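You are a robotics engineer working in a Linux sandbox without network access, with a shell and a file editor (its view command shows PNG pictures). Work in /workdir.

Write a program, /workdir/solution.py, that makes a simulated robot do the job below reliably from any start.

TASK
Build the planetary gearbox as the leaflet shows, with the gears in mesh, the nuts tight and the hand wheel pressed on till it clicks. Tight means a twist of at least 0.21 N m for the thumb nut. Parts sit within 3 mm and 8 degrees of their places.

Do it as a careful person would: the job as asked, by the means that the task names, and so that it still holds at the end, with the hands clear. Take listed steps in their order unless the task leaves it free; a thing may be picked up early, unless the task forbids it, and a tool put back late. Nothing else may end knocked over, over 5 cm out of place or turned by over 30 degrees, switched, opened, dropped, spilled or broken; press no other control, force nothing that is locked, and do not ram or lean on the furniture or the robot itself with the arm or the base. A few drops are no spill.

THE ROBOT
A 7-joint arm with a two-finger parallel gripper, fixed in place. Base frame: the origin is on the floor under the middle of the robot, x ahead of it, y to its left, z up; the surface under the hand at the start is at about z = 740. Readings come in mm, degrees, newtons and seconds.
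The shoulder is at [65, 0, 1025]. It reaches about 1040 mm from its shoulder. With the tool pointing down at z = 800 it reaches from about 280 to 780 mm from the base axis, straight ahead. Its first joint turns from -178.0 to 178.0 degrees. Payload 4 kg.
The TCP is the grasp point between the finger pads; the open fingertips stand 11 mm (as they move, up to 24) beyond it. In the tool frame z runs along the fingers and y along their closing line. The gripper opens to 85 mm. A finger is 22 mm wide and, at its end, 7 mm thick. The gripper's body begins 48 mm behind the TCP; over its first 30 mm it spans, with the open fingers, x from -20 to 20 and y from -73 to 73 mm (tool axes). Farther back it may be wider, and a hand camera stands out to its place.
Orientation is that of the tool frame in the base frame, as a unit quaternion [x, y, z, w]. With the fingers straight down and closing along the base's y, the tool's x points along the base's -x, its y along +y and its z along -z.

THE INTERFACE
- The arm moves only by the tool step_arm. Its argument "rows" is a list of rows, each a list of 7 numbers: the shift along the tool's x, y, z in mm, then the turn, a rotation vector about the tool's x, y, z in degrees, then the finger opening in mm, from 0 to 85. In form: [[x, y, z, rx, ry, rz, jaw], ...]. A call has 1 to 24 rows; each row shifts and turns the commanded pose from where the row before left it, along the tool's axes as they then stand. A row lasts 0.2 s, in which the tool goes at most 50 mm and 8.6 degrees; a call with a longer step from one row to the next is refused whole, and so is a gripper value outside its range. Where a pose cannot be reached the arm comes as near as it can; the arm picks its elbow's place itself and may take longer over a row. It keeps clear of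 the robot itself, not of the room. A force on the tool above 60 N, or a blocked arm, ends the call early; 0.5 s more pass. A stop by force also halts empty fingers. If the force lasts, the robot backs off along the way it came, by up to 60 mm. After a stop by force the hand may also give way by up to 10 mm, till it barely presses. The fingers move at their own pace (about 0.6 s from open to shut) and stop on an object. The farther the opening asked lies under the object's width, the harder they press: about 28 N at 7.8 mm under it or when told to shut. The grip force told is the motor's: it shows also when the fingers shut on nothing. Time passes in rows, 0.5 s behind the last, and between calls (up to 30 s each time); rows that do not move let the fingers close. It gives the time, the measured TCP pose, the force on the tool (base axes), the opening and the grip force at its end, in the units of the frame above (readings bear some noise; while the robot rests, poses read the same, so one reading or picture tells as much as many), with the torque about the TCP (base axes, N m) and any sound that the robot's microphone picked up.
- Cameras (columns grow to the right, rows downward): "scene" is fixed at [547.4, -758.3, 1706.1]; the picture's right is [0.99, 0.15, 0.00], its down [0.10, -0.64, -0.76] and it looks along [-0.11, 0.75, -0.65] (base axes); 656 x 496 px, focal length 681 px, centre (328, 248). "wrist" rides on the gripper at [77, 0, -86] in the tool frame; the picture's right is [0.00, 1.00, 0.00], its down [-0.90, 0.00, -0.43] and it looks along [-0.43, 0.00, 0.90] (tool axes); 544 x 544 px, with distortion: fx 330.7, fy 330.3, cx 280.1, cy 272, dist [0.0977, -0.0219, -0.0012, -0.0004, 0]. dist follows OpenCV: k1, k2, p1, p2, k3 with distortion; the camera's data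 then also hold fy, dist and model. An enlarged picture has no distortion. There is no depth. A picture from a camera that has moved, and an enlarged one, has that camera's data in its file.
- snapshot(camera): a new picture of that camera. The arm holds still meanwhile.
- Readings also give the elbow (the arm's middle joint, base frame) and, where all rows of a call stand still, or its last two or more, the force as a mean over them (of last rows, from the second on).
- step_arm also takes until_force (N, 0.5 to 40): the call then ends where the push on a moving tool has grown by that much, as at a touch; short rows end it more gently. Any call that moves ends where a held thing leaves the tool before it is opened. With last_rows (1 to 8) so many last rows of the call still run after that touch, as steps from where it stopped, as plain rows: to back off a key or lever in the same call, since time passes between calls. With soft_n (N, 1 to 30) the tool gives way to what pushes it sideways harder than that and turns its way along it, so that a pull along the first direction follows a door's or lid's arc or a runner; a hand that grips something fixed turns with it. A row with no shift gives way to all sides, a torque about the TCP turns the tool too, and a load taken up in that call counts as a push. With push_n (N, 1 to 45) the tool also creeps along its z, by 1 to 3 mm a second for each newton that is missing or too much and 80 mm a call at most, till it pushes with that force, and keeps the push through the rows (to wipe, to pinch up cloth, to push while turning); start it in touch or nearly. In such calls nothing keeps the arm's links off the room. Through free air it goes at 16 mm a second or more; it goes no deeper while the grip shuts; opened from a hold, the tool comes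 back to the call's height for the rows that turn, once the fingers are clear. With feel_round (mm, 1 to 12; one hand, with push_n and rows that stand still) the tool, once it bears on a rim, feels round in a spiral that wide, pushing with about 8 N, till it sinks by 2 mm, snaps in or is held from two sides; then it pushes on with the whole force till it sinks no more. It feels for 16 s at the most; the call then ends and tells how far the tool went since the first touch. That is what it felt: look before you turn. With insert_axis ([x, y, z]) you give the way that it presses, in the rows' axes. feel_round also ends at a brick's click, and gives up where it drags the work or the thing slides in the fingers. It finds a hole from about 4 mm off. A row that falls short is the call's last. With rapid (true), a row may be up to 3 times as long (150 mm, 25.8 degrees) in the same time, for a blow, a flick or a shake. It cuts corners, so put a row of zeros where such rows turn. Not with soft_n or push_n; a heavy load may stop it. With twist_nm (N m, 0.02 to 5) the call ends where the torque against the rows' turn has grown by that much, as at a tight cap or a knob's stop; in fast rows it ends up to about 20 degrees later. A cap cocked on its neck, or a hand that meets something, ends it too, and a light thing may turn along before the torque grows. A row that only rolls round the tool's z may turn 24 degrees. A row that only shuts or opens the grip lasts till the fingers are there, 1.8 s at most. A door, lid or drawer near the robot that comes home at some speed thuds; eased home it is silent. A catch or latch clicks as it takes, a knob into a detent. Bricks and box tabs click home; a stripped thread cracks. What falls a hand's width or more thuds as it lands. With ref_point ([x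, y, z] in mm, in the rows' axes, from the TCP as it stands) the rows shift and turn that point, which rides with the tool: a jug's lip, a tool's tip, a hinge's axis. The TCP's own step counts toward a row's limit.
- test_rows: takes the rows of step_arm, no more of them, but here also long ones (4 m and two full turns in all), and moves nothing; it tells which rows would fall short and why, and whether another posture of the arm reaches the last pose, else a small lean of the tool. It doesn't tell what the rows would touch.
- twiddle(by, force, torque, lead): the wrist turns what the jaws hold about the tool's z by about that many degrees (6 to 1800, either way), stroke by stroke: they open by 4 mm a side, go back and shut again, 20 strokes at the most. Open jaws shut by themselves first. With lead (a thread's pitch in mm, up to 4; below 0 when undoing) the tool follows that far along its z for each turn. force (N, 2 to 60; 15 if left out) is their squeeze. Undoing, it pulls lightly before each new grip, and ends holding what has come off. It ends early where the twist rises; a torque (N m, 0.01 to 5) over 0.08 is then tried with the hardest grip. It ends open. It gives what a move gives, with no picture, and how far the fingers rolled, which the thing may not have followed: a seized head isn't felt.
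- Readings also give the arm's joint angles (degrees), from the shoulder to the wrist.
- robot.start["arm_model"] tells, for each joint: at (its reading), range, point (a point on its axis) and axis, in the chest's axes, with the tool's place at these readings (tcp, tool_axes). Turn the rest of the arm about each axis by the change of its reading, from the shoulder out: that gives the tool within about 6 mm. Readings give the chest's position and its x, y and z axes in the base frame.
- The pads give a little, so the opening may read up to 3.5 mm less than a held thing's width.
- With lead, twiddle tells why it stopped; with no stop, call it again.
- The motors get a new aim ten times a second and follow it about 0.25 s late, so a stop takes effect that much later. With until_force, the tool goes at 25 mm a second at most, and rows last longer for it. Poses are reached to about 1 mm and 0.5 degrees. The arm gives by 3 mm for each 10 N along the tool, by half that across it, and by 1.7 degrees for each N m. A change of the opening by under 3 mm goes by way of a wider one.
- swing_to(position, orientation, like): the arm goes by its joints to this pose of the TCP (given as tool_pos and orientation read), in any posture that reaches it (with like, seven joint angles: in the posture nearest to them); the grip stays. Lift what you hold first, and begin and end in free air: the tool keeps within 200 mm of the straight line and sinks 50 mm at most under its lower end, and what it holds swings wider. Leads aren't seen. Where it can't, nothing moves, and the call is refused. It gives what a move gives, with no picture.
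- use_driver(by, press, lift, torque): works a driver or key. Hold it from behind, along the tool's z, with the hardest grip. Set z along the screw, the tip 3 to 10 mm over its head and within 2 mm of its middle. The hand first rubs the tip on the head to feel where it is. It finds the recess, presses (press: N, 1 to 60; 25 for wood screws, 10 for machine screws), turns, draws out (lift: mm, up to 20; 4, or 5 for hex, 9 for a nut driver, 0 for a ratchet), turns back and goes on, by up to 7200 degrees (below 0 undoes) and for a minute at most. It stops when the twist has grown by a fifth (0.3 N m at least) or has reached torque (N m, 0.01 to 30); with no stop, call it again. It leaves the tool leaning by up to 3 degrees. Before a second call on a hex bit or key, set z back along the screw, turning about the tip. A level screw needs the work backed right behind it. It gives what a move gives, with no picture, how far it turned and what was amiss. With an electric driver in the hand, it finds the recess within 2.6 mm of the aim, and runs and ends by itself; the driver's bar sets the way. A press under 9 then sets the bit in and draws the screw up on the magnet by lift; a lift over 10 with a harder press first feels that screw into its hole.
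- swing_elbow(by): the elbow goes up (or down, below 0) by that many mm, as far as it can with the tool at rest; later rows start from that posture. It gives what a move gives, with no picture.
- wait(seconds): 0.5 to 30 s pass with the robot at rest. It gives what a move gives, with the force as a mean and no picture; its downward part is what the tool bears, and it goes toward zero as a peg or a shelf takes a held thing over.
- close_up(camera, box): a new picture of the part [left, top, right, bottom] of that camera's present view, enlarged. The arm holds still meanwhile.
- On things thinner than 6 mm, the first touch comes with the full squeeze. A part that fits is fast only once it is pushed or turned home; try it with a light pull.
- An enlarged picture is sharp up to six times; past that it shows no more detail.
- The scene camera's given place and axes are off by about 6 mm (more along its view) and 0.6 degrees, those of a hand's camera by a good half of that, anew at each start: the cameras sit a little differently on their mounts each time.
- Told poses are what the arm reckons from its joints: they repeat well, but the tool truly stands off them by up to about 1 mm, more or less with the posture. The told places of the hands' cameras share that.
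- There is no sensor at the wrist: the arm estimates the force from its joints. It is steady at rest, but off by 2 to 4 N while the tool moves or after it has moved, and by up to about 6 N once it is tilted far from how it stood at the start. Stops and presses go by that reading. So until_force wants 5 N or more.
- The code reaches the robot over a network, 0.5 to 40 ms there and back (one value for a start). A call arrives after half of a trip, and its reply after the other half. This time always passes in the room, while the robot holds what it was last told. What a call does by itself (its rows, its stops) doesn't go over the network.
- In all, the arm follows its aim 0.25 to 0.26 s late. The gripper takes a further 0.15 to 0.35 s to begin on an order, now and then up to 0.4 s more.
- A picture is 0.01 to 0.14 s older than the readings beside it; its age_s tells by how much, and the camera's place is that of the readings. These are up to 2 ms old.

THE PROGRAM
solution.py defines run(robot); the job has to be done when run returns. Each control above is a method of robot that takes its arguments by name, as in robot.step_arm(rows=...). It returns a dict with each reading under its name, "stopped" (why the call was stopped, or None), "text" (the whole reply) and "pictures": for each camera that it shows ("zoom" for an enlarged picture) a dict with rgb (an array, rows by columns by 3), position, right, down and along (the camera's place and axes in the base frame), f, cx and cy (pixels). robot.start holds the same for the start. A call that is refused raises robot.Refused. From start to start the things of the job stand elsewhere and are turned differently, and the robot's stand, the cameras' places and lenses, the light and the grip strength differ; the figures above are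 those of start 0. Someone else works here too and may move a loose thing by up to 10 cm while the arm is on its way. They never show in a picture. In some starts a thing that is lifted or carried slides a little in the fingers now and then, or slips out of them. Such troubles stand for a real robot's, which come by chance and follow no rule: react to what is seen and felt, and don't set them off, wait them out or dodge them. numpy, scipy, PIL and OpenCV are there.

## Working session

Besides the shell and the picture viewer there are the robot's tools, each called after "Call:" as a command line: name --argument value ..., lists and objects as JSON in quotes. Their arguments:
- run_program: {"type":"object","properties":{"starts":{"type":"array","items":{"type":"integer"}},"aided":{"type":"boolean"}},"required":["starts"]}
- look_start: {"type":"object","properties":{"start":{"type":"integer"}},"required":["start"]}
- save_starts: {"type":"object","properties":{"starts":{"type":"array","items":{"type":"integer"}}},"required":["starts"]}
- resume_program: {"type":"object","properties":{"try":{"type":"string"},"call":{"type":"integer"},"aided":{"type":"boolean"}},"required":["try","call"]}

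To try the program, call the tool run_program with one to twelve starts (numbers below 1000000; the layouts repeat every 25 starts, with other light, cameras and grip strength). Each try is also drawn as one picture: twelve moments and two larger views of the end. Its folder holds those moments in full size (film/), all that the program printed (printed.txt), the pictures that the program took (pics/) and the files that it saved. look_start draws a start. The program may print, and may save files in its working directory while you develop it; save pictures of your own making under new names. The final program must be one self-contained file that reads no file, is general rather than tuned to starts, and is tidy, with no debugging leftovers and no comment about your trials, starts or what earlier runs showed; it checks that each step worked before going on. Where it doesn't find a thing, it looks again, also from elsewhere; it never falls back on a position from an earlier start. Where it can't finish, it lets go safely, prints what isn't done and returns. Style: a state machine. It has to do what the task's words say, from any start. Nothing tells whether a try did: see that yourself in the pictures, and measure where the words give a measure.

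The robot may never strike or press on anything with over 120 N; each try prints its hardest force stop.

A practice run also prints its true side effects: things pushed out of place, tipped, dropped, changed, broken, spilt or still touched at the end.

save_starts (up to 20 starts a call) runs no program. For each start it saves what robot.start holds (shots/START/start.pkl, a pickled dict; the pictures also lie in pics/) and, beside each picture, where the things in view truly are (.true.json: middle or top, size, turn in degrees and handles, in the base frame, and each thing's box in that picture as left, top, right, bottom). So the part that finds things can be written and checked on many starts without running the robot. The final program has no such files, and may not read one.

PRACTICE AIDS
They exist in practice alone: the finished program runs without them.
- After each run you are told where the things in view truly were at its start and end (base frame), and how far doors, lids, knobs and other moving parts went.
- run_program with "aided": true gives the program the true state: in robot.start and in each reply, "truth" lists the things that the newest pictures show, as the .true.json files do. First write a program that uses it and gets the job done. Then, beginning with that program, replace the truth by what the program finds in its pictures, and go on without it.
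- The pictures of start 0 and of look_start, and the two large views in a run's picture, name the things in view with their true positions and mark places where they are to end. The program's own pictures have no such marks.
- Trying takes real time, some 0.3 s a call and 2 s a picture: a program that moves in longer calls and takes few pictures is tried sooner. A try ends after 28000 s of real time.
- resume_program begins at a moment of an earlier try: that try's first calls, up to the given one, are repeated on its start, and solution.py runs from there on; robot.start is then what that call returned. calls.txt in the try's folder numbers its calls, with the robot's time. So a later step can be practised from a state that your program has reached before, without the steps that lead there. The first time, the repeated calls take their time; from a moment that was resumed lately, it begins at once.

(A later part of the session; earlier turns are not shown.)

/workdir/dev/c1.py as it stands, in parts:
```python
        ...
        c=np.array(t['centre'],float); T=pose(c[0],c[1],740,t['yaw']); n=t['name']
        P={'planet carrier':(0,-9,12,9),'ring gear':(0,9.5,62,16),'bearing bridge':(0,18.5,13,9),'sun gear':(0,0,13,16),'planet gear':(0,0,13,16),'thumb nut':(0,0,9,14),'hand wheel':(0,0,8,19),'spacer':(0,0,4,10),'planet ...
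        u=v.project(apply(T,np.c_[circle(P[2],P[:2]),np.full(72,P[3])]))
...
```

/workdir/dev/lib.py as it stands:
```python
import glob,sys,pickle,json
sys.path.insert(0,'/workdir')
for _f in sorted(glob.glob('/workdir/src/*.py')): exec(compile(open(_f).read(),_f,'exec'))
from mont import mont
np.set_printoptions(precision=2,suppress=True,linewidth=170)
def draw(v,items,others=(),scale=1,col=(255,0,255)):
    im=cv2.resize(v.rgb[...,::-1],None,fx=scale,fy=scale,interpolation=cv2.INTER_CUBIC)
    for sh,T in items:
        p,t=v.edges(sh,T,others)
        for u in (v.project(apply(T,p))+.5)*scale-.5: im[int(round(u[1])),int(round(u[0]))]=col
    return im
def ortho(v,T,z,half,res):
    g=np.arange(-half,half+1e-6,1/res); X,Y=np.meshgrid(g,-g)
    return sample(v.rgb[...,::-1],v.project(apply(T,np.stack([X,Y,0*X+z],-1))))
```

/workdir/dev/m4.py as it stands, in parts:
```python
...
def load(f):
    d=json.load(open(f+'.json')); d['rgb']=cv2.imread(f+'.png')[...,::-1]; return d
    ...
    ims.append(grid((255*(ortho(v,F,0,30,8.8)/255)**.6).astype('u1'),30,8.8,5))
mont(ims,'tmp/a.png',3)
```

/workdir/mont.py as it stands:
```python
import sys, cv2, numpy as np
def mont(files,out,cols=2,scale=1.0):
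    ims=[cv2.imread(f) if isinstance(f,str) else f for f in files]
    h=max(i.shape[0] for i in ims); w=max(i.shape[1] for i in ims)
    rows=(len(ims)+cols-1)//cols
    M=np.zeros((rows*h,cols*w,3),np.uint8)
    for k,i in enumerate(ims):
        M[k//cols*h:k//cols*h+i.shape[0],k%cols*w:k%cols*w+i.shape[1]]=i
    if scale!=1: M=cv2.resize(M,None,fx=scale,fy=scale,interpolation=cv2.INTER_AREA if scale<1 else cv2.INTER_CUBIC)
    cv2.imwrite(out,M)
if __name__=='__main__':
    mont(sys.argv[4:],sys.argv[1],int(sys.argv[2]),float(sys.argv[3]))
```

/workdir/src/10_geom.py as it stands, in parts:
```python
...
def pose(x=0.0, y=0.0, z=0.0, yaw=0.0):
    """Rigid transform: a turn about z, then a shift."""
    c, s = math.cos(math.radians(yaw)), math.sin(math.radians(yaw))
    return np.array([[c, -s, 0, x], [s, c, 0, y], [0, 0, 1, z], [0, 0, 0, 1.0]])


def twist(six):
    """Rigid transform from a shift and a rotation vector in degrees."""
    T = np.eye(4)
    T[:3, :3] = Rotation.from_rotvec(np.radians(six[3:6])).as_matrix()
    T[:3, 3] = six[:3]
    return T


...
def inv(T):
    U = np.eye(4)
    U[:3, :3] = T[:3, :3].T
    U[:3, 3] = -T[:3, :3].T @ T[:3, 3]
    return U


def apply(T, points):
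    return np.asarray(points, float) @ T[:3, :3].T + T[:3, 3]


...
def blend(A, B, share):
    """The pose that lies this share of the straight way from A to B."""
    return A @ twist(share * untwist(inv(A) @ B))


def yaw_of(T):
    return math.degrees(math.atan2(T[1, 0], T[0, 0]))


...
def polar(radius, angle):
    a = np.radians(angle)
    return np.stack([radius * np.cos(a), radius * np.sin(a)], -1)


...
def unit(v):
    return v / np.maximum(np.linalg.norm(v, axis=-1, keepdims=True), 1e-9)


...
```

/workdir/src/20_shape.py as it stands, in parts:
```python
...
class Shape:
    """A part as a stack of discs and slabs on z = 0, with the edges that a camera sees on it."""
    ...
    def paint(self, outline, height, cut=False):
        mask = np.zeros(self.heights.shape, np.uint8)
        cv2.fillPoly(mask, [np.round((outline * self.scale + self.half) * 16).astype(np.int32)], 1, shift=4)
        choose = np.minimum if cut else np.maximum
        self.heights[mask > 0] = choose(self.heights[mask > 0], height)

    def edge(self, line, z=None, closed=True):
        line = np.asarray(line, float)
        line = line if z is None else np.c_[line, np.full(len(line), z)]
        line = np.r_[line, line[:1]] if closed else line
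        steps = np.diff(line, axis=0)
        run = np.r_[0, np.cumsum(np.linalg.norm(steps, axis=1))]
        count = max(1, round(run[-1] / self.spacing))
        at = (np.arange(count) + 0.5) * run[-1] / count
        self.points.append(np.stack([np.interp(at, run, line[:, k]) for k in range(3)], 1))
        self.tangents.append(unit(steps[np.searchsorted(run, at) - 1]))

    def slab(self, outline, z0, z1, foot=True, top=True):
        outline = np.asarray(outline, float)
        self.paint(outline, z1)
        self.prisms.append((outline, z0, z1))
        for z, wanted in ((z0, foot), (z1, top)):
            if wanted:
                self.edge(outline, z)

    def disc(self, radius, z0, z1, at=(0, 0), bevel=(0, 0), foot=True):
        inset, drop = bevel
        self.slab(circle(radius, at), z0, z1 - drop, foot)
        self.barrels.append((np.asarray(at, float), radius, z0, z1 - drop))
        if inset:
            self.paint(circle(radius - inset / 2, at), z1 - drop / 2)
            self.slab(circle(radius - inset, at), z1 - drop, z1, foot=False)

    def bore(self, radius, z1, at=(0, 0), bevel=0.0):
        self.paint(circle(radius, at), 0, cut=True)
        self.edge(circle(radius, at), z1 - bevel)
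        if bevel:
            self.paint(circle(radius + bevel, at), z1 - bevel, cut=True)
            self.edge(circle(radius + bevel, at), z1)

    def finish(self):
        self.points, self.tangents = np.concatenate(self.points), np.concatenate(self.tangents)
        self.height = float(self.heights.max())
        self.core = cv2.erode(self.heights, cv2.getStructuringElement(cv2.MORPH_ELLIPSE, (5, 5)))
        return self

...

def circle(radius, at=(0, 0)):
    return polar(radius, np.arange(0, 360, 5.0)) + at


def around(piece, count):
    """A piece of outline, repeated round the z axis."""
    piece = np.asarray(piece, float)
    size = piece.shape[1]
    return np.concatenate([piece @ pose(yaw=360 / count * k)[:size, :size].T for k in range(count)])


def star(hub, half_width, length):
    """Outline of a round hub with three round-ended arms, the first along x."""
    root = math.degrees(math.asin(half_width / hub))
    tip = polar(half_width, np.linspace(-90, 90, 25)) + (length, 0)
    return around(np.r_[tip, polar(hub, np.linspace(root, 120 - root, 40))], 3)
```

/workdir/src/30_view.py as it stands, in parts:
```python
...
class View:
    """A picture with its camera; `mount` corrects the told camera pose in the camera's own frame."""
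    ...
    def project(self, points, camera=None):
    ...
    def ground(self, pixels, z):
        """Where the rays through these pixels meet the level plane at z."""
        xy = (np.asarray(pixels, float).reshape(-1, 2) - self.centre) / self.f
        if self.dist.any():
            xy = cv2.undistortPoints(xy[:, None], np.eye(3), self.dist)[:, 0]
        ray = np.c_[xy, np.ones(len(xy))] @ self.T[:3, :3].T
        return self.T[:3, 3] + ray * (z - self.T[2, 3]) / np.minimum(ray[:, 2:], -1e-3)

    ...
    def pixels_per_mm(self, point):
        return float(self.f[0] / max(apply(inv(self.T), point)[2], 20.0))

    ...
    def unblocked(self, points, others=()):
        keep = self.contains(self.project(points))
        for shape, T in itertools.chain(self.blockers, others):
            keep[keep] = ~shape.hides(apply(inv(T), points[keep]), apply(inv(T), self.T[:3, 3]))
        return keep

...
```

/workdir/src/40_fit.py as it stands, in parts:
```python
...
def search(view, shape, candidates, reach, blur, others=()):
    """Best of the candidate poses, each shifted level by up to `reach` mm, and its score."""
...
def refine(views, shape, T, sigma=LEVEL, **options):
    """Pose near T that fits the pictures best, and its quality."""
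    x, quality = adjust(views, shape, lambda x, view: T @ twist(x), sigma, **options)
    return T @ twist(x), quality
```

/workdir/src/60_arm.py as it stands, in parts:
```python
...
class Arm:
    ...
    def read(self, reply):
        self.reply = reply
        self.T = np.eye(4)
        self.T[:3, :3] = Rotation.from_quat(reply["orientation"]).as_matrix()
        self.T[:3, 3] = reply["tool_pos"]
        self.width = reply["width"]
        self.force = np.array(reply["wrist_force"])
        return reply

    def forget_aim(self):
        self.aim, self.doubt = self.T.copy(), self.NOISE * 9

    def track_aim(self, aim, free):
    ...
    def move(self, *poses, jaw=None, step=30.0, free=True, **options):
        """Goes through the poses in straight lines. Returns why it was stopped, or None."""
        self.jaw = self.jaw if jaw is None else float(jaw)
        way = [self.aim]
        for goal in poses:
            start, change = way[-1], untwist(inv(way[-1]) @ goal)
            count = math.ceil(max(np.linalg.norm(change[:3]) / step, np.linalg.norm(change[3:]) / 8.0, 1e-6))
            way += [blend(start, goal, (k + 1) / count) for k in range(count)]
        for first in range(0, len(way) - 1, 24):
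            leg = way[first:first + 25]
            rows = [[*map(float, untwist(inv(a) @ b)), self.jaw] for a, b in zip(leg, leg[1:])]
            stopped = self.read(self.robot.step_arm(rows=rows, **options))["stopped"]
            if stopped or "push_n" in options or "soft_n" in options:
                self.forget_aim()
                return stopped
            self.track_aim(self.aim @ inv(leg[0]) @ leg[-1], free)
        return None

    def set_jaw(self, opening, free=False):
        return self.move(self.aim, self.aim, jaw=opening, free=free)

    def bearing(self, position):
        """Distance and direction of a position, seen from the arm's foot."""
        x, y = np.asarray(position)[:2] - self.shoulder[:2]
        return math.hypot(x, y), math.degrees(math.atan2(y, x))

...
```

```bash
cd /workdir
cat > src/25_parts.py <<'EOF'

# ---------------------------------------------------------------- the gearbox (mm; heights above the table)

TABLE = 740.0
PLATE_TOP, CARRIER_SEAT, GEAR_SEAT, STUD_TOP = 10.0, 12.0, 21.0, 81.0
STUD_CIRCLE, PIN_CIRCLE = 74.0, 36.0
STUDS, PINS = (60, 300, 180), (0, 120, 240)
THREAD_PITCH = 1.25


def plate_shape():
    shape = Shape(104, 360, spacing=1.5)
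    shape.slab(around([[99.8, 99.8]], 4), 0, PLATE_TOP - 0.2, foot=False)
    for at in around([[87, 87]], 4):
        shape.disc(5.8, PLATE_TOP, PLATE_TOP + 0.9, at, foot=False)
    for at in polar(STUD_CIRCLE, STUDS):
        shape.disc(9, PLATE_TOP, GEAR_SEAT, at)
        shape.disc(3.95, GEAR_SEAT, STUD_TOP, at, bevel=(1, 1.5), foot=False)
    shape.disc(12.2, PLATE_TOP, CARRIER_SEAT - 0.6)
    shape.disc(3.95, CARRIER_SEAT, 34, bevel=(1.2, 1.5), foot=False)
    return shape.finish()


def carrier_shape():
    shape = Shape(47, 120)
    shape.slab(star(18, 11, PIN_CIRCLE), 0, 9)
    for at in polar(PIN_CIRCLE, PINS):
        shape.disc(4, 9, 38, at, bevel=(1.5, 1.5), foot=False)
    shape.bore(4.25, 9)
    return shape.finish()


def bridge_shape():
    shape = Shape(85, 120, spacing=1.0)
    shape.slab(star(18, 11, STUD_CIRCLE), 0, 9)
    for at in polar(STUD_CIRCLE, PINS):
        shape.bore(4.35, 9, at)
    shape.bore(7.5, 9)
    return shape.finish()


def ring_shape():
    """Its lugs lie at 0, 120 and 240 degrees, each in line with a gap between two teeth."""
    shape = Shape(85, 120, spacing=1.0)
    shape.slab(star(66, 11, STUD_CIRCLE), 0, 16)
    for at in polar(STUD_CIRCLE, PINS):
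        shape.bore(4.3, 16, at)
    shape.paint(circle(53), 0, cut=True)
    for root in around(polar(57.2, [-1.5, 1.5]), 36).reshape(36, 2, 2):
        shape.edge(root, 16, closed=False)
    return shape.finish()


def pinion():
    """Twelve teeth, one along x; their ends are pointed, so the full profile spans 3 to 13 mm."""
    shape = Shape(20.5, 30, spacing=0.6)
    flank = np.array([[14.4, 2.1], [16.5, 2.45], [18.5, 1.85], [20.45, 0.75]])
    teeth = around(np.r_[flank * (1, -1), flank[::-1]], 12)
    shape.slab(teeth, 3.1, 13.1, foot=False, top=False)
    shape.slab(circle(14.6), 0, 16.2, foot=False, top=False)
    for tooth, z in itertools.product(teeth.reshape(12, -1, 2), (3.1, 13.1)):
        shape.edge(tooth, z, closed=False)
    for root in around(polar(14.6, [9, 21]), 12).reshape(12, 2, 2):
        shape.edge(root, 16.2, closed=False)
    return shape


def planet_shape():
    shape = pinion()
    shape.disc(11.5, 16.2, 29.8)
    shape.bore(7.33, 30, bevel=1.0)
    return shape.finish()


def sun_shape():
    shape = pinion()
    shape.disc(7, 16.2, 55.5, bevel=(1, 1), foot=False)
    shape.disc(5, 55.5, 67, bevel=(1.2, 1.2), foot=False)
    return shape.finish()


def tube_shape(radius, height, bore):
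    shape = Shape(radius, spacing=0.4)
    shape.disc(radius, 0.4, height - 0.4)
    shape.bore(bore, height, bevel=0.9)
    return shape.finish()


def nut_shape():
    shape = Shape(14, spacing=0.5)
    shape.disc(13.65, 3.5, 13.8)
    shape.bore(4.3, 13.8, bevel=0.85)
    return shape.finish()


def wheel_shape():
    shape = Shape(19.5, spacing=0.6)
    shape.disc(19.25, 0, 19.3, bevel=(3.05, 3.1))
    return shape.finish()


class Part:
    """A kind of part: its look, and where the fingers take it.

    A pinch is a frame between the fingertips, at the lowest height they may have; they close along its y."""

    def __init__(self, name, shape, paint, area, width, pinches):
        self.name, self.shape, self.paint, self.area = name, shape, paint, area
        self.width, self.pinches = width, pinches


def all_round(z):
    return [pose(z=z, yaw=yaw) for yaw in range(0, 360, 15)]


def across_arms(radius):
    """On each of three arms, with the hub on the camera's side."""
    return [pose(yaw=yaw) @ pose(radius, 0, 1.5, 180) for yaw in PINS]


def on_ring_wall():
    """Over a tooth, where the inner finger passes between stud and planet pin."""
    return [pose(yaw=lug + tooth) @ pose(58.2, 0, 1.5, side)
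            for lug in PINS for tooth in (-25, 25) for side in (-90, 90)]


PLATE = plate_shape()
CARRIER = Part("planet carrier", carrier_shape(), "red", (1200, 4500), 22, across_arms(28))
BUSH = Part("planet bush", tube_shape(7, 30, 4.3), "gold", (50, 700), 14, all_round(9))
RING = Part("ring gear", ring_shape(), "grey", (3500, 9500), 15.5, on_ring_wall())
PLANET = Part("planet gear", planet_shape(), "blue", (450, 2000), 23, all_round(17.7))
SUN = Part("sun gear", sun_shape(), "gold", (450, 1900), 14, all_round(33))
SPACER = Part("spacer", tube_shape(9, 20, 4.45), "green", (110, 750), 18, all_round(3))
BRIDGE = Part("bearing bridge", bridge_shape(), "black", (3000, 8500), 22, across_arms(29))
NUT = Part("thumb nut", nut_shape(), "grey", (220, 1000), 27.5, all_round(3))
WHEEL = Part("hand wheel", wheel_shape(), "orange", (500, 2100), 38.5, all_round(3))
PARTS = (RING, BRIDGE, CARRIER, SUN, PLANET, WHEEL, SPACER, BUSH, NUT)


# ---------------------------------------------------------------- the hand


def fingertip(opening):
    """How far the fingertips stand beyond the TCP; the fingers swing on links."""
    return math.sqrt(57.5 ** 2 - (opening / 2 - 5.7) ** 2) - 33.0


class Hand:
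    """Gripper, wrist and camera as boxes in the tool frame."""

    def __init__(self, opening):
        y, tip = opening / 2, fingertip(opening)
        finger = [(-11, 11, y, y + 7, tip - 38, tip), (-8, 8, y + 7, y + 13, tip - 40, tip - 7),
                  (-19.5, 19.5, y + 0.5, y + 16, tip - 72, tip - 37), (-14, 14, y, y + 31, tip - 58, tip - 44),
                  (-14, 14, y, y / 2 + 48, tip - 72, tip - 58)]
        body = [(-20, 20, -73, 73, -85, -48), (-46, 46, -46, 46, -330, -78), (-66, -38, -25, 25, -135, -78)]
        camera = [(40, 100, -25, 25, -125, -68), (40, 85, -46, 46, -190, -125)]
        mirrored = [(x0, x1, -y1, -y0, z0, z1) for x0, x1, y0, y1, z0, z1 in finger]
        boxes = np.array(finger + mirrored + body + camera, float)
        self.low, self.high = boxes[:, ::2], boxes[:, 1::2]
        self.in_view = 2 * len(finger) + 1

    def hides(self, points, eye):
        ray = (points - eye)[:, None]
        ray = np.where(np.abs(ray) < 1e-6, 1e-6, ray)
        low, high = (self.low[:self.in_view] - 0.4 - eye) / ray, (self.high[:self.in_view] + 0.4 - eye) / ray
        enter, leave = np.minimum(low, high).max(2), np.maximum(low, high).min(2)
        return ((enter < leave) & (enter < 1) & (leave > 0)).any(1)

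    def clearance(self, tool, points):
        """Least distance from the hand at this pose to any of the points."""
        local = apply(inv(tool), points)
        local = local[(np.abs(local[:, :2]) < 140).all(1) & (local[:, 2] < 60), None]
        outside = np.maximum(np.maximum(self.low - local, local - self.high), 0)
        return float(np.sqrt((outside ** 2).sum(2).min(initial=40.0 ** 2)))

    def lowest(self, tool):
        down = tool[2, :3]
        return float(tool[2, 3] + np.minimum(self.low * down, self.high * down).sum(1).min())

EOF
cat > src/50_find.py <<'EOF'

# ---------------------------------------------------------------- finding things


def tints(view):
    """Per pixel: log red over green, log green over blue, log green."""
    logs = np.log(cv2.GaussianBlur(view.rgb.astype(np.float32), (0, 0), 0.8) + 6)
    return np.dstack([logs[..., 0] - logs[..., 1], logs[..., 1] - logs[..., 2], logs[..., 1]])


def table_tint(views):
    """The wooden table's tint, against which colours are told apart under any light."""
    pixels = np.concatenate([tints(view)[::4, ::4].reshape(-1, 3) for view in views])
    pixels = pixels[pixels[:, 2] > np.percentile(pixels[:, 2], 90) - 0.8]
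    return np.median(pixels[np.abs(pixels[:, 1] - np.percentile(pixels[:, 1], 85)) < 0.08], axis=0)


def paints(view, tint):
    """A mask for each colour."""
    red, yellow, light = np.moveaxis(tints(view) - tint, 2, 0)
    wood = (np.abs(red) < 0.09) & (yellow > -0.13) & (yellow < 0.2) & (light > -1.2)
    if wood.mean() > 0.1:
        light = light - np.median(light[wood])
    dull = (np.abs(red + 0.12) < 0.17) & (yellow < -0.13) & (yellow > -0.55)
    return {"wood": wood, "grey": dull & (light > -0.85), "black": dull & (light <= -0.6),
            "red": (red > 0.45) & (yellow < 0.22), "orange": (red > 0.36) & (yellow > 0) & (yellow < 2.2 * red),
            "gold": (yellow > 0.25) & (red > -0.08) & (red < 0.36), "green": (red < -0.3) & (yellow > -0.2),
            "blue": (red < -0.2) & (yellow <= -0.55)}


class Thing:
    """A part at a pose."""

    def __init__(self, part, T, quality=1.0):
        self.part, self.T, self.quality = part, T, quality

    def middle(self):
        return apply(self.T, [0, 0, self.part.shape.height / 2])

    def points(self):
        return apply(self.T, self.part.shape.skin)


def blobs(view, mask, area):
    """Table positions of the mask's patches whose area in square mm is within the range."""
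    _, _, stats, centres = cv2.connectedComponentsWithStats(mask.astype(np.uint8))
    for count, centre in zip(stats[1:, cv2.CC_STAT_AREA], centres[1:]):
        if count > 12:
            spot = view.ground(centre, TABLE + 12)[0]
            sight = unit(spot - view.T[:3, 3])
            size = count * (sight @ view.T[:3, 2]) / view.pixels_per_mm(spot) ** 2
            if area[0] < size < area[1] and sight[2] < -0.6:
                yield spot


def recognise(view, part, spot):
    """The part fitted to what the picture shows near a spot on the table."""
    shape, blur = part.shape, max(0.7, 1.2 / view.pixels_per_mm(spot))
    turn = math.degrees(2.5 * blur / shape.radius)
    candidates = [pose(*spot[:2], TABLE, yaw) for yaw in np.arange(0, shape.period or 1, turn)]
    T, _ = search(view, shape, candidates, 6 + shape.radius / 7, blur)
    return Thing(part, *refine([view], shape, T, reaches=(2 * blur, blur, 0.4)))


def spot_things(view, tint):
    """All loose parts that the picture shows."""
    masks, things = paints(view, tint), []
    for part in PARTS:
        for spot in blobs(view, masks[part.paint], part.area):
            if view.unblocked(spot[None])[0]:
                things.append(recognise(view, part, spot))
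    return things

EOF
python3 - <<'EOF'
s=open('/workdir/src/20_shape.py').read()
s=s.replace("""        self.core = cv2.erode(""","""        self.skin = np.concatenate([np.c_[rim, np.full(len(rim), z)] for outline, z0, z1 in self.prisms
                                    for rim in [resampled(np.r_[outline, outline[:1]], 3.0)[0]]
                                    for z in np.linspace(z0, z1, math.ceil((z1 - z0) / 6) + 1)])
        self.core = cv2.erode(""")
a=s.index("        line = np.r_[line, line[:1]] if closed else line"); b=s.index("    def slab(")
s=s[:a]+"""        points, tangents = resampled(np.r_[line, line[:1]] if closed else line, self.spacing)
        self.points.append(points)
        self.tangents.append(tangents)

"""+s[b:]
s=s.replace("def circle(",'''def resampled(line, spacing):
    """Evenly spaced points on a broken line, and its direction at each."""
    steps = np.diff(line, axis=0)
    run = np.r_[0, np.cumsum(np.linalg.norm(steps, axis=1))]
    count = max(1, round(run[-1] / spacing))
    at = (np.arange(count) + 0.5) * run[-1] / count
    return np.stack([np.interp(at, run, column) for column in line.T], 1), unit(steps[np.searchsorted(run, at) - 1])


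def circle(''',1)
open('/workdir/src/20_shape.py','w').write(s)
EOF
cat > dev/d1.py <<'EOF'
exec(open('dev/lib.py').read())
import os,time
sets=[]
for f in sorted(glob.glob('runs/006*/log.pkl')):
    L=pickle.load(open(f,'rb')); sets.append((f,[(l['pic'],l['T']) for l in L],sum([l['truth'] for l in L],[])))
for s in sorted(map(int,os.listdir('shots'))):
    d=pickle.load(open(f'shots/{s}/start.pkl','rb')); T=np.eye(4); T[:3,:3]=Rotation.from_quat(d['orientation']).as_matrix(); T[:3,3]=d['tool_pos']
    sets.append((s,[(d['pictures']['wrist'],T)],sum([json.load(open(f'shots/{s}/pics/000_{c}.true.json'))['things'] for c in('scene','wrist')],[])))
good={};bad={};miss={};t0=time.time();n=0
for name,pics,truth in sets:
    vs=[View(p) for p,T in pics]; tint=table_tint(vs); truth={(t['name'],tuple(t['centre'])) for t in truth}
    for v,(p,T) in zip(vs,pics):
        v.blockers=[(Hand(85),T)]; th=spot_things(v,tint); n+=1; hit=set()
        for t in th:
            m=[k for k in truth if k[0]==t.part.name and np.hypot(*(t.T[:2,3]-k[1][:2]))<28]; hit|=set(m)
            (good if m or (t.part is WHEEL and t.quality>.6) else bad).setdefault(t.part.name,[]).append(round(t.quality,2))
        for k in truth-hit:
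            R=[p for p in PARTS if p.name==k[0]][0].shape.radius+15
            if v.unblocked(np.c_[circle(R,k[1][:2]),np.full(72,755)]).all() and unit(np.array(k[1])-v.T[:3,3])[2]<-.65: miss.setdefault(k[0],[]).append(name)
print((time.time()-t0)/n)
for k in good: print(k,len(good[k]),sorted(good[k])[:8],np.median(good[k]),'BAD',len(bad.get(k,[])),sorted(bad.get(k,[]))[-6:],'MISS',miss.get(k))
EOF
python3 dev/d1.py
```

```text
1.3123394049130954
hand wheel 31 [0.6, 0.64, 0.65, 0.66, 0.66, 0.7, 0.7, 0.73] 0.78 BAD 6 [0.15, 0.16, 0.22, 0.28, 0.28, 0.43] MISS None
spacer 101 [0.2, 0.35, 0.36, 0.44, 0.47, 0.48, 0.48, 0.5] 0.64 BAD 2 [0.4, 0.51] MISS None
planet bush 98 [0.23, 0.33, 0.36, 0.42, 0.45, 0.46, 0.47, 0.47] 0.59 BAD 5 [0.24, 0.41, 0.42, 0.53, 1.0] MISS None
thumb nut 87 [0.38, 0.53, 0.55, 0.59, 0.6, 0.61, 0.64, 0.65] 0.73 BAD 58 [0.57, 0.58, 0.58, 0.61, 0.64, 0.65] MISS None
planet carrier 27 [0.32, 0.54, 0.6, 0.61, 0.66, 0.67, 0.68, 0.69] 0.74 BAD 0 [] MISS None
bearing bridge 22 [0.49, 0.68, 0.69, 0.74, 0.74, 0.78, 0.78, 0.79] 0.84 BAD 9 [0.13, 0.15, 0.16, 0.16, 0.17, 0.18] MISS None
planet gear 56 [0.23, 0.23, 0.25, 0.27, 0.28, 0.28, 0.3, 0.3] 0.435 BAD 0 [] MISS None
ring gear 15 [0.17, 0.22, 0.3, 0.3, 0.31, 0.37, 0.53, 0.62] 0.62 BAD 14 [0.21, 0.23, 0.26, 0.28, 0.31, 0.42] MISS None
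sun gear 13 [0.1, 0.23, 0.41, 0.43, 0.45, 0.45, 0.46, 0.47] 0.46 BAD 0 [] MISS None
```

```bash
cd /workdir; python3 - <<'EOF'
s=open('src/50_find.py').read()
a=s.index("def spot_things(")
s=s[:a]+'''def silhouette(view, shape, T):
    mask = np.zeros(view.size[::-1], np.uint8)
    for outline, z0, z1 in shape.prisms:
        low, high = (np.clip(view.project(apply(T, np.c_[outline, np.full(len(outline), z)])), -4000, 4000)
                     for z in (z0, z1))
        walls = np.stack([low, np.roll(low, 1, 0), np.roll(high, 1, 0), high], 1)
        for polygon in (low, high, *walls):
            cv2.fillPoly(mask, [np.round(polygon * 8).astype(np.int32)], 1, shift=3)
    return mask > 0


def grown(mask, pixels):
    """The mask grown by so many pixels, or shrunk if that is below 0."""
    if pixels < 0:
        return ~grown(~mask, -pixels)
    return cv2.distanceTransform((~mask).astype(np.uint8), cv2.DIST_L2, 5) <= pixels


def spot_things(view, tint, fixtures):
    """The loose parts that a picture shows; fixtures are (shape, pose) of what is known not to be loose."""
    masks, things = paints(view, tint), []
    taken = np.zeros(view.size[::-1], bool)
    for shape, T in fixtures:
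        taken |= silhouette(view, shape, T)
    taken = grown(taken, 3)
    for part in PARTS:
        for spot in blobs(view, masks[part.paint] & ~taken, part.area):
            if not view.unblocked(spot[None])[0]:
                continue
            thing = recognise(view, part, spot)
            body = silhouette(view, part.shape, thing.T)
            border = grown(body, 8) & ~grown(body, 3) & ~taken
            if body.any() and border.any() and masks["wood"][border].mean() > 0.4:
                things.append(thing)
                taken |= grown(body, 3) & ~masks["wood"] & (thing.quality > 0.25)
    return things


class Plan:
    """The survey pictures laid together as a plan of the table."""

    CELL = 4.0

    def __init__(self, views, tint, middle):
        ticks = np.arange(-800, 800, self.CELL)
        self.origin = middle[:2] + ticks[0]
        cells = np.dstack(np.meshgrid(middle[0] + ticks, middle[1] + ticks, TABLE + 5)).reshape(-1, 3)
        steepest, colours = np.full(len(cells), 0.6), np.zeros((len(cells), 2), bool)
        for view in views:
            steep = unit(view.T[:3, 3] - cells)[:, 2]
            better = steep > steepest
            better[better] = view.unblocked(cells[better])
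            column, row = np.round(view.project(cells[better])).astype(int).T
            masks = paints(view, tint)
            colours[better] = np.c_[masks["wood"][row, column], masks["grey"][row, column]]
            steepest[better] = steep[better]
        self.wood, self.grey, self.seen = (m.reshape(len(ticks), -1) for m in (*colours.T, steepest > 0.6))
        tops = self.patches(grown(grown(self.wood, -3), 3))
        self.table = cv2.convexHull(np.concatenate(tops[:1] or [np.zeros((3, 2), np.float32)]))

    def patches(self, mask):
        """Outlines of the mask's patches in base coordinates, the largest first."""
        contours, _ = cv2.findContours(mask.astype(np.uint8), cv2.RETR_EXTERNAL, cv2.CHAIN_APPROX_SIMPLE)
        outlines = [(contour[:, 0] * self.CELL + self.origin).astype(np.float32) for contour in contours]
        return sorted(outlines, key=cv2.contourArea, reverse=True)

    def inside(self, position):
        """How far a position lies inside the table's edge."""
        return cv2.pointPolygonTest(self.table, (float(position[0]), float(position[1])), True)

    def bulky(self, mask):
        """Outlines of the mask's patches on the table that are too broad to be loose parts."""
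        table = np.zeros(mask.shape, np.uint8)
        cv2.fillConvexPoly(table, np.round((self.table[:, 0] - self.origin) / self.CELL).astype(np.int32), 1)
        return self.patches(grown(grown(grown(mask & (table > 0), 2), -12), 10))

    def plate(self):
        """Rough pose of the base plate, up to quarter turns, or None."""
        for outline in self.bulky(self.grey):
            middle, sides, yaw = cv2.minAreaRect(outline)
            if 180 < min(sides) and max(sides) < 235:
                return pose(*middle, TABLE, yaw)
        return None

    def leaflet(self, plate):
        """Ends of the leaflet's foot, left then right as seen from the plate, or None."""
        for outline in self.bulky(self.seen & ~self.wood):
            if cv2.pointPolygonTest(outline, tuple(map(float, plate[:2, 3])), False) >= 0:
                continue
            corners = cv2.approxPolyDP(cv2.convexHull(outline), 10, True)[:, 0].astype(float)
            sides = [(a, b) for a, b in zip(corners, np.roll(corners, -1, 0))
                     if np.linalg.det([b - a, plate[:2, 3] - a]) < 0]
            left, right = max(sides, key=lambda side: np.linalg.norm(side[1] - side[0]), default=corners[[0, 0]])
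            if np.linalg.norm(right - left) > 200:
                way = unit(right - left)
                run = (outline[np.abs((outline - left) @ [-way[1], way[0]]) < 50] - left) @ way
                return left + run.min() * way, left + run.max() * way
        return None


def leaflet_board(left, right):
    """Shape and pose of the leaflet, which rises backward from its foot, and points all over it."""
    width, length, slope = float(np.linalg.norm(right - left)) + 16, 305.0, 60.0
    shape = Shape(max(width, length))
    shape.slab([(-6, -width / 2), (length, -width / 2), (length, width / 2), (-6, width / 2)], 0, 3)
    way = right - left
    foot = pose(*(left + right) / 2, TABLE, math.degrees(math.atan2(way[0], -way[1])))
    board = foot @ twist([0, 0, 0, 0, -slope, 0])
    face = np.dstack(np.meshgrid(np.linspace(0, length, 21), np.linspace(-width / 2, width / 2, 30), 0.0))
    face = face.reshape(-1, 3)
    return shape.finish(), board, np.r_[apply(board, face), apply(foot, face * [0.65, 1, 0] + [0, 0, 4])]

'''
open('src/50_find.py','w').write(s)

s=open('src/60_arm.py').read()
s=s.replace('''            stopped = self.read(self.robot.step_arm(rows=rows, **options))["stopped"]
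            if stopped or "push_n" in options or "soft_n" in options:
                self.forget_aim()
                return stopped
''','''            stopped = self.read(self.robot.step_arm(rows=rows, **options))["stopped"]
            if stopped and "on the row's line" in stopped and len(poses) == 1:
                line = unit(leg[-1][:3, 3] - leg[0][:3, 3])
                self.track_aim(pose(*line * (line @ (self.T[:3, 3] - self.aim[:3, 3]))) @ self.aim, False)
                return stopped
            if stopped or "push_n" in options or "soft_n" in options:
                self.forget_aim()
                return stopped
''')
s=s.replace('''        self.force = np.array(reply["wrist_force"])
''','''        self.force = np.array(reply["wrist_force"])
        self.at_rest = False
''')
s=s.replace('''    def bearing(self''','''    def rest(self):
        """Lets the last creep of a move die away."""
        if not self.at_rest:
            self.read(self.robot.wait(seconds=0.7))
            self.at_rest = True

    def bearing(self''')
s+='''
class Eye:
    """The wrist camera."""

    def __init__(self, robot, arm):
        self.robot, self.arm = robot, arm
        self.lens = View(robot.start["pictures"]["wrist"])
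        self.told, self.count = inv(arm.T) @ self.lens.told, 1
        self.mount = np.eye(4)

    def view(self, picture):
        view = View(picture, self.mount)
        self.count += 1
        if self.count < 16:
            self.told = blend(self.told, inv(self.arm.T) @ view.told, 1 / self.count)
        view.tool = view.told @ inv(self.told)
        view.blockers = [(Hand(self.arm.width), view.tool)]
        return view

    def look(self):
        self.arm.rest()
        return self.view(self.robot.snapshot(camera="wrist")["pictures"]["wrist"])

    def close_up(self, points, margin=12):
        """An enlarged picture of as many of the points as the camera sees."""
        self.arm.rest()
        size = self.lens.size
        pixels = np.clip(self.lens.project(points, self.arm.T @ self.told @ self.mount), 0, size)
        low, high = pixels.min(0), pixels.max(0)
        half = int(np.clip((high - low).max() / 2 + margin, size.min() / 10, size.min() / 2 - 1))
        middle = np.clip((low + high) / 2, half, size - half).astype(int)
        box = [*(middle - half).tolist(), *(middle + half).tolist()]
        return self.view(self.robot.close_up(camera="wrist", box=box)["pictures"]["zoom"])

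'''
open('src/60_arm.py','w').write(s)
EOF
cat > dev/d2.py <<'EOF'
exec(open('dev/lib.py').read())
import time
ims=[]
for f in sorted(glob.glob('runs/006*/log.pkl')):
    L=pickle.load(open(f,'rb')); vs=[View(l['pic']) for l in L]
    for v,l in zip(vs,L): v.blockers=[(Hand(85),l['T'])]
    t0=time.time(); tint=table_tint(vs); P=Plan(vs,tint,np.array([450,400,740.])); T=P.plate(); lf=P.leaflet(T); print(tint,T[:3,3],yaw_of(T),lf,time.time()-t0)
    sh,B,pts=leaflet_board(*lf)
    im=np.dstack([P.seen*60+P.grey*150,P.seen*60+P.grey*150+P.wood*80,P.seen*60+P.grey*150+P.wood*120]).astype('u1')
    for p in ((pts[:,:2]-P.origin)/4).astype(int): im[p[1],p[0]]=(255,0,255)
    for v in vs:
        for t in spot_things(v,tint,[(PLATE,T),(sh,B)]):
            cv2.putText(im,t.part.name.split()[-1][0] if 'gear' not in t.part.name else t.part.name[0].upper(),tuple(((t.T[:2,3]-P.origin)/4).astype(int).tolist()),0,.35,(0,0,255))
    ims.append(im)
mont(ims,'tmp/a.png',3,1.2)
EOF
python3 dev/d2.py
```

```text
[0.15 0.32 5.18] [450. 308. 740.] 45.0 (array([522.2 , 545.84]), array([853.48, 269.77])) 0.9014418125152588
[0.18 0.32 4.93] [415. 421. 740.] 45.0 (array([522.05, 641.52]), array([816.22, 328.06])) 0.7953851222991943
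[0.11 0.28 5.13] [525. 381. 740.] 45.0 (array([526.36, 707.51]), array([854.49, 428.36])) 0.6422905921936035
```

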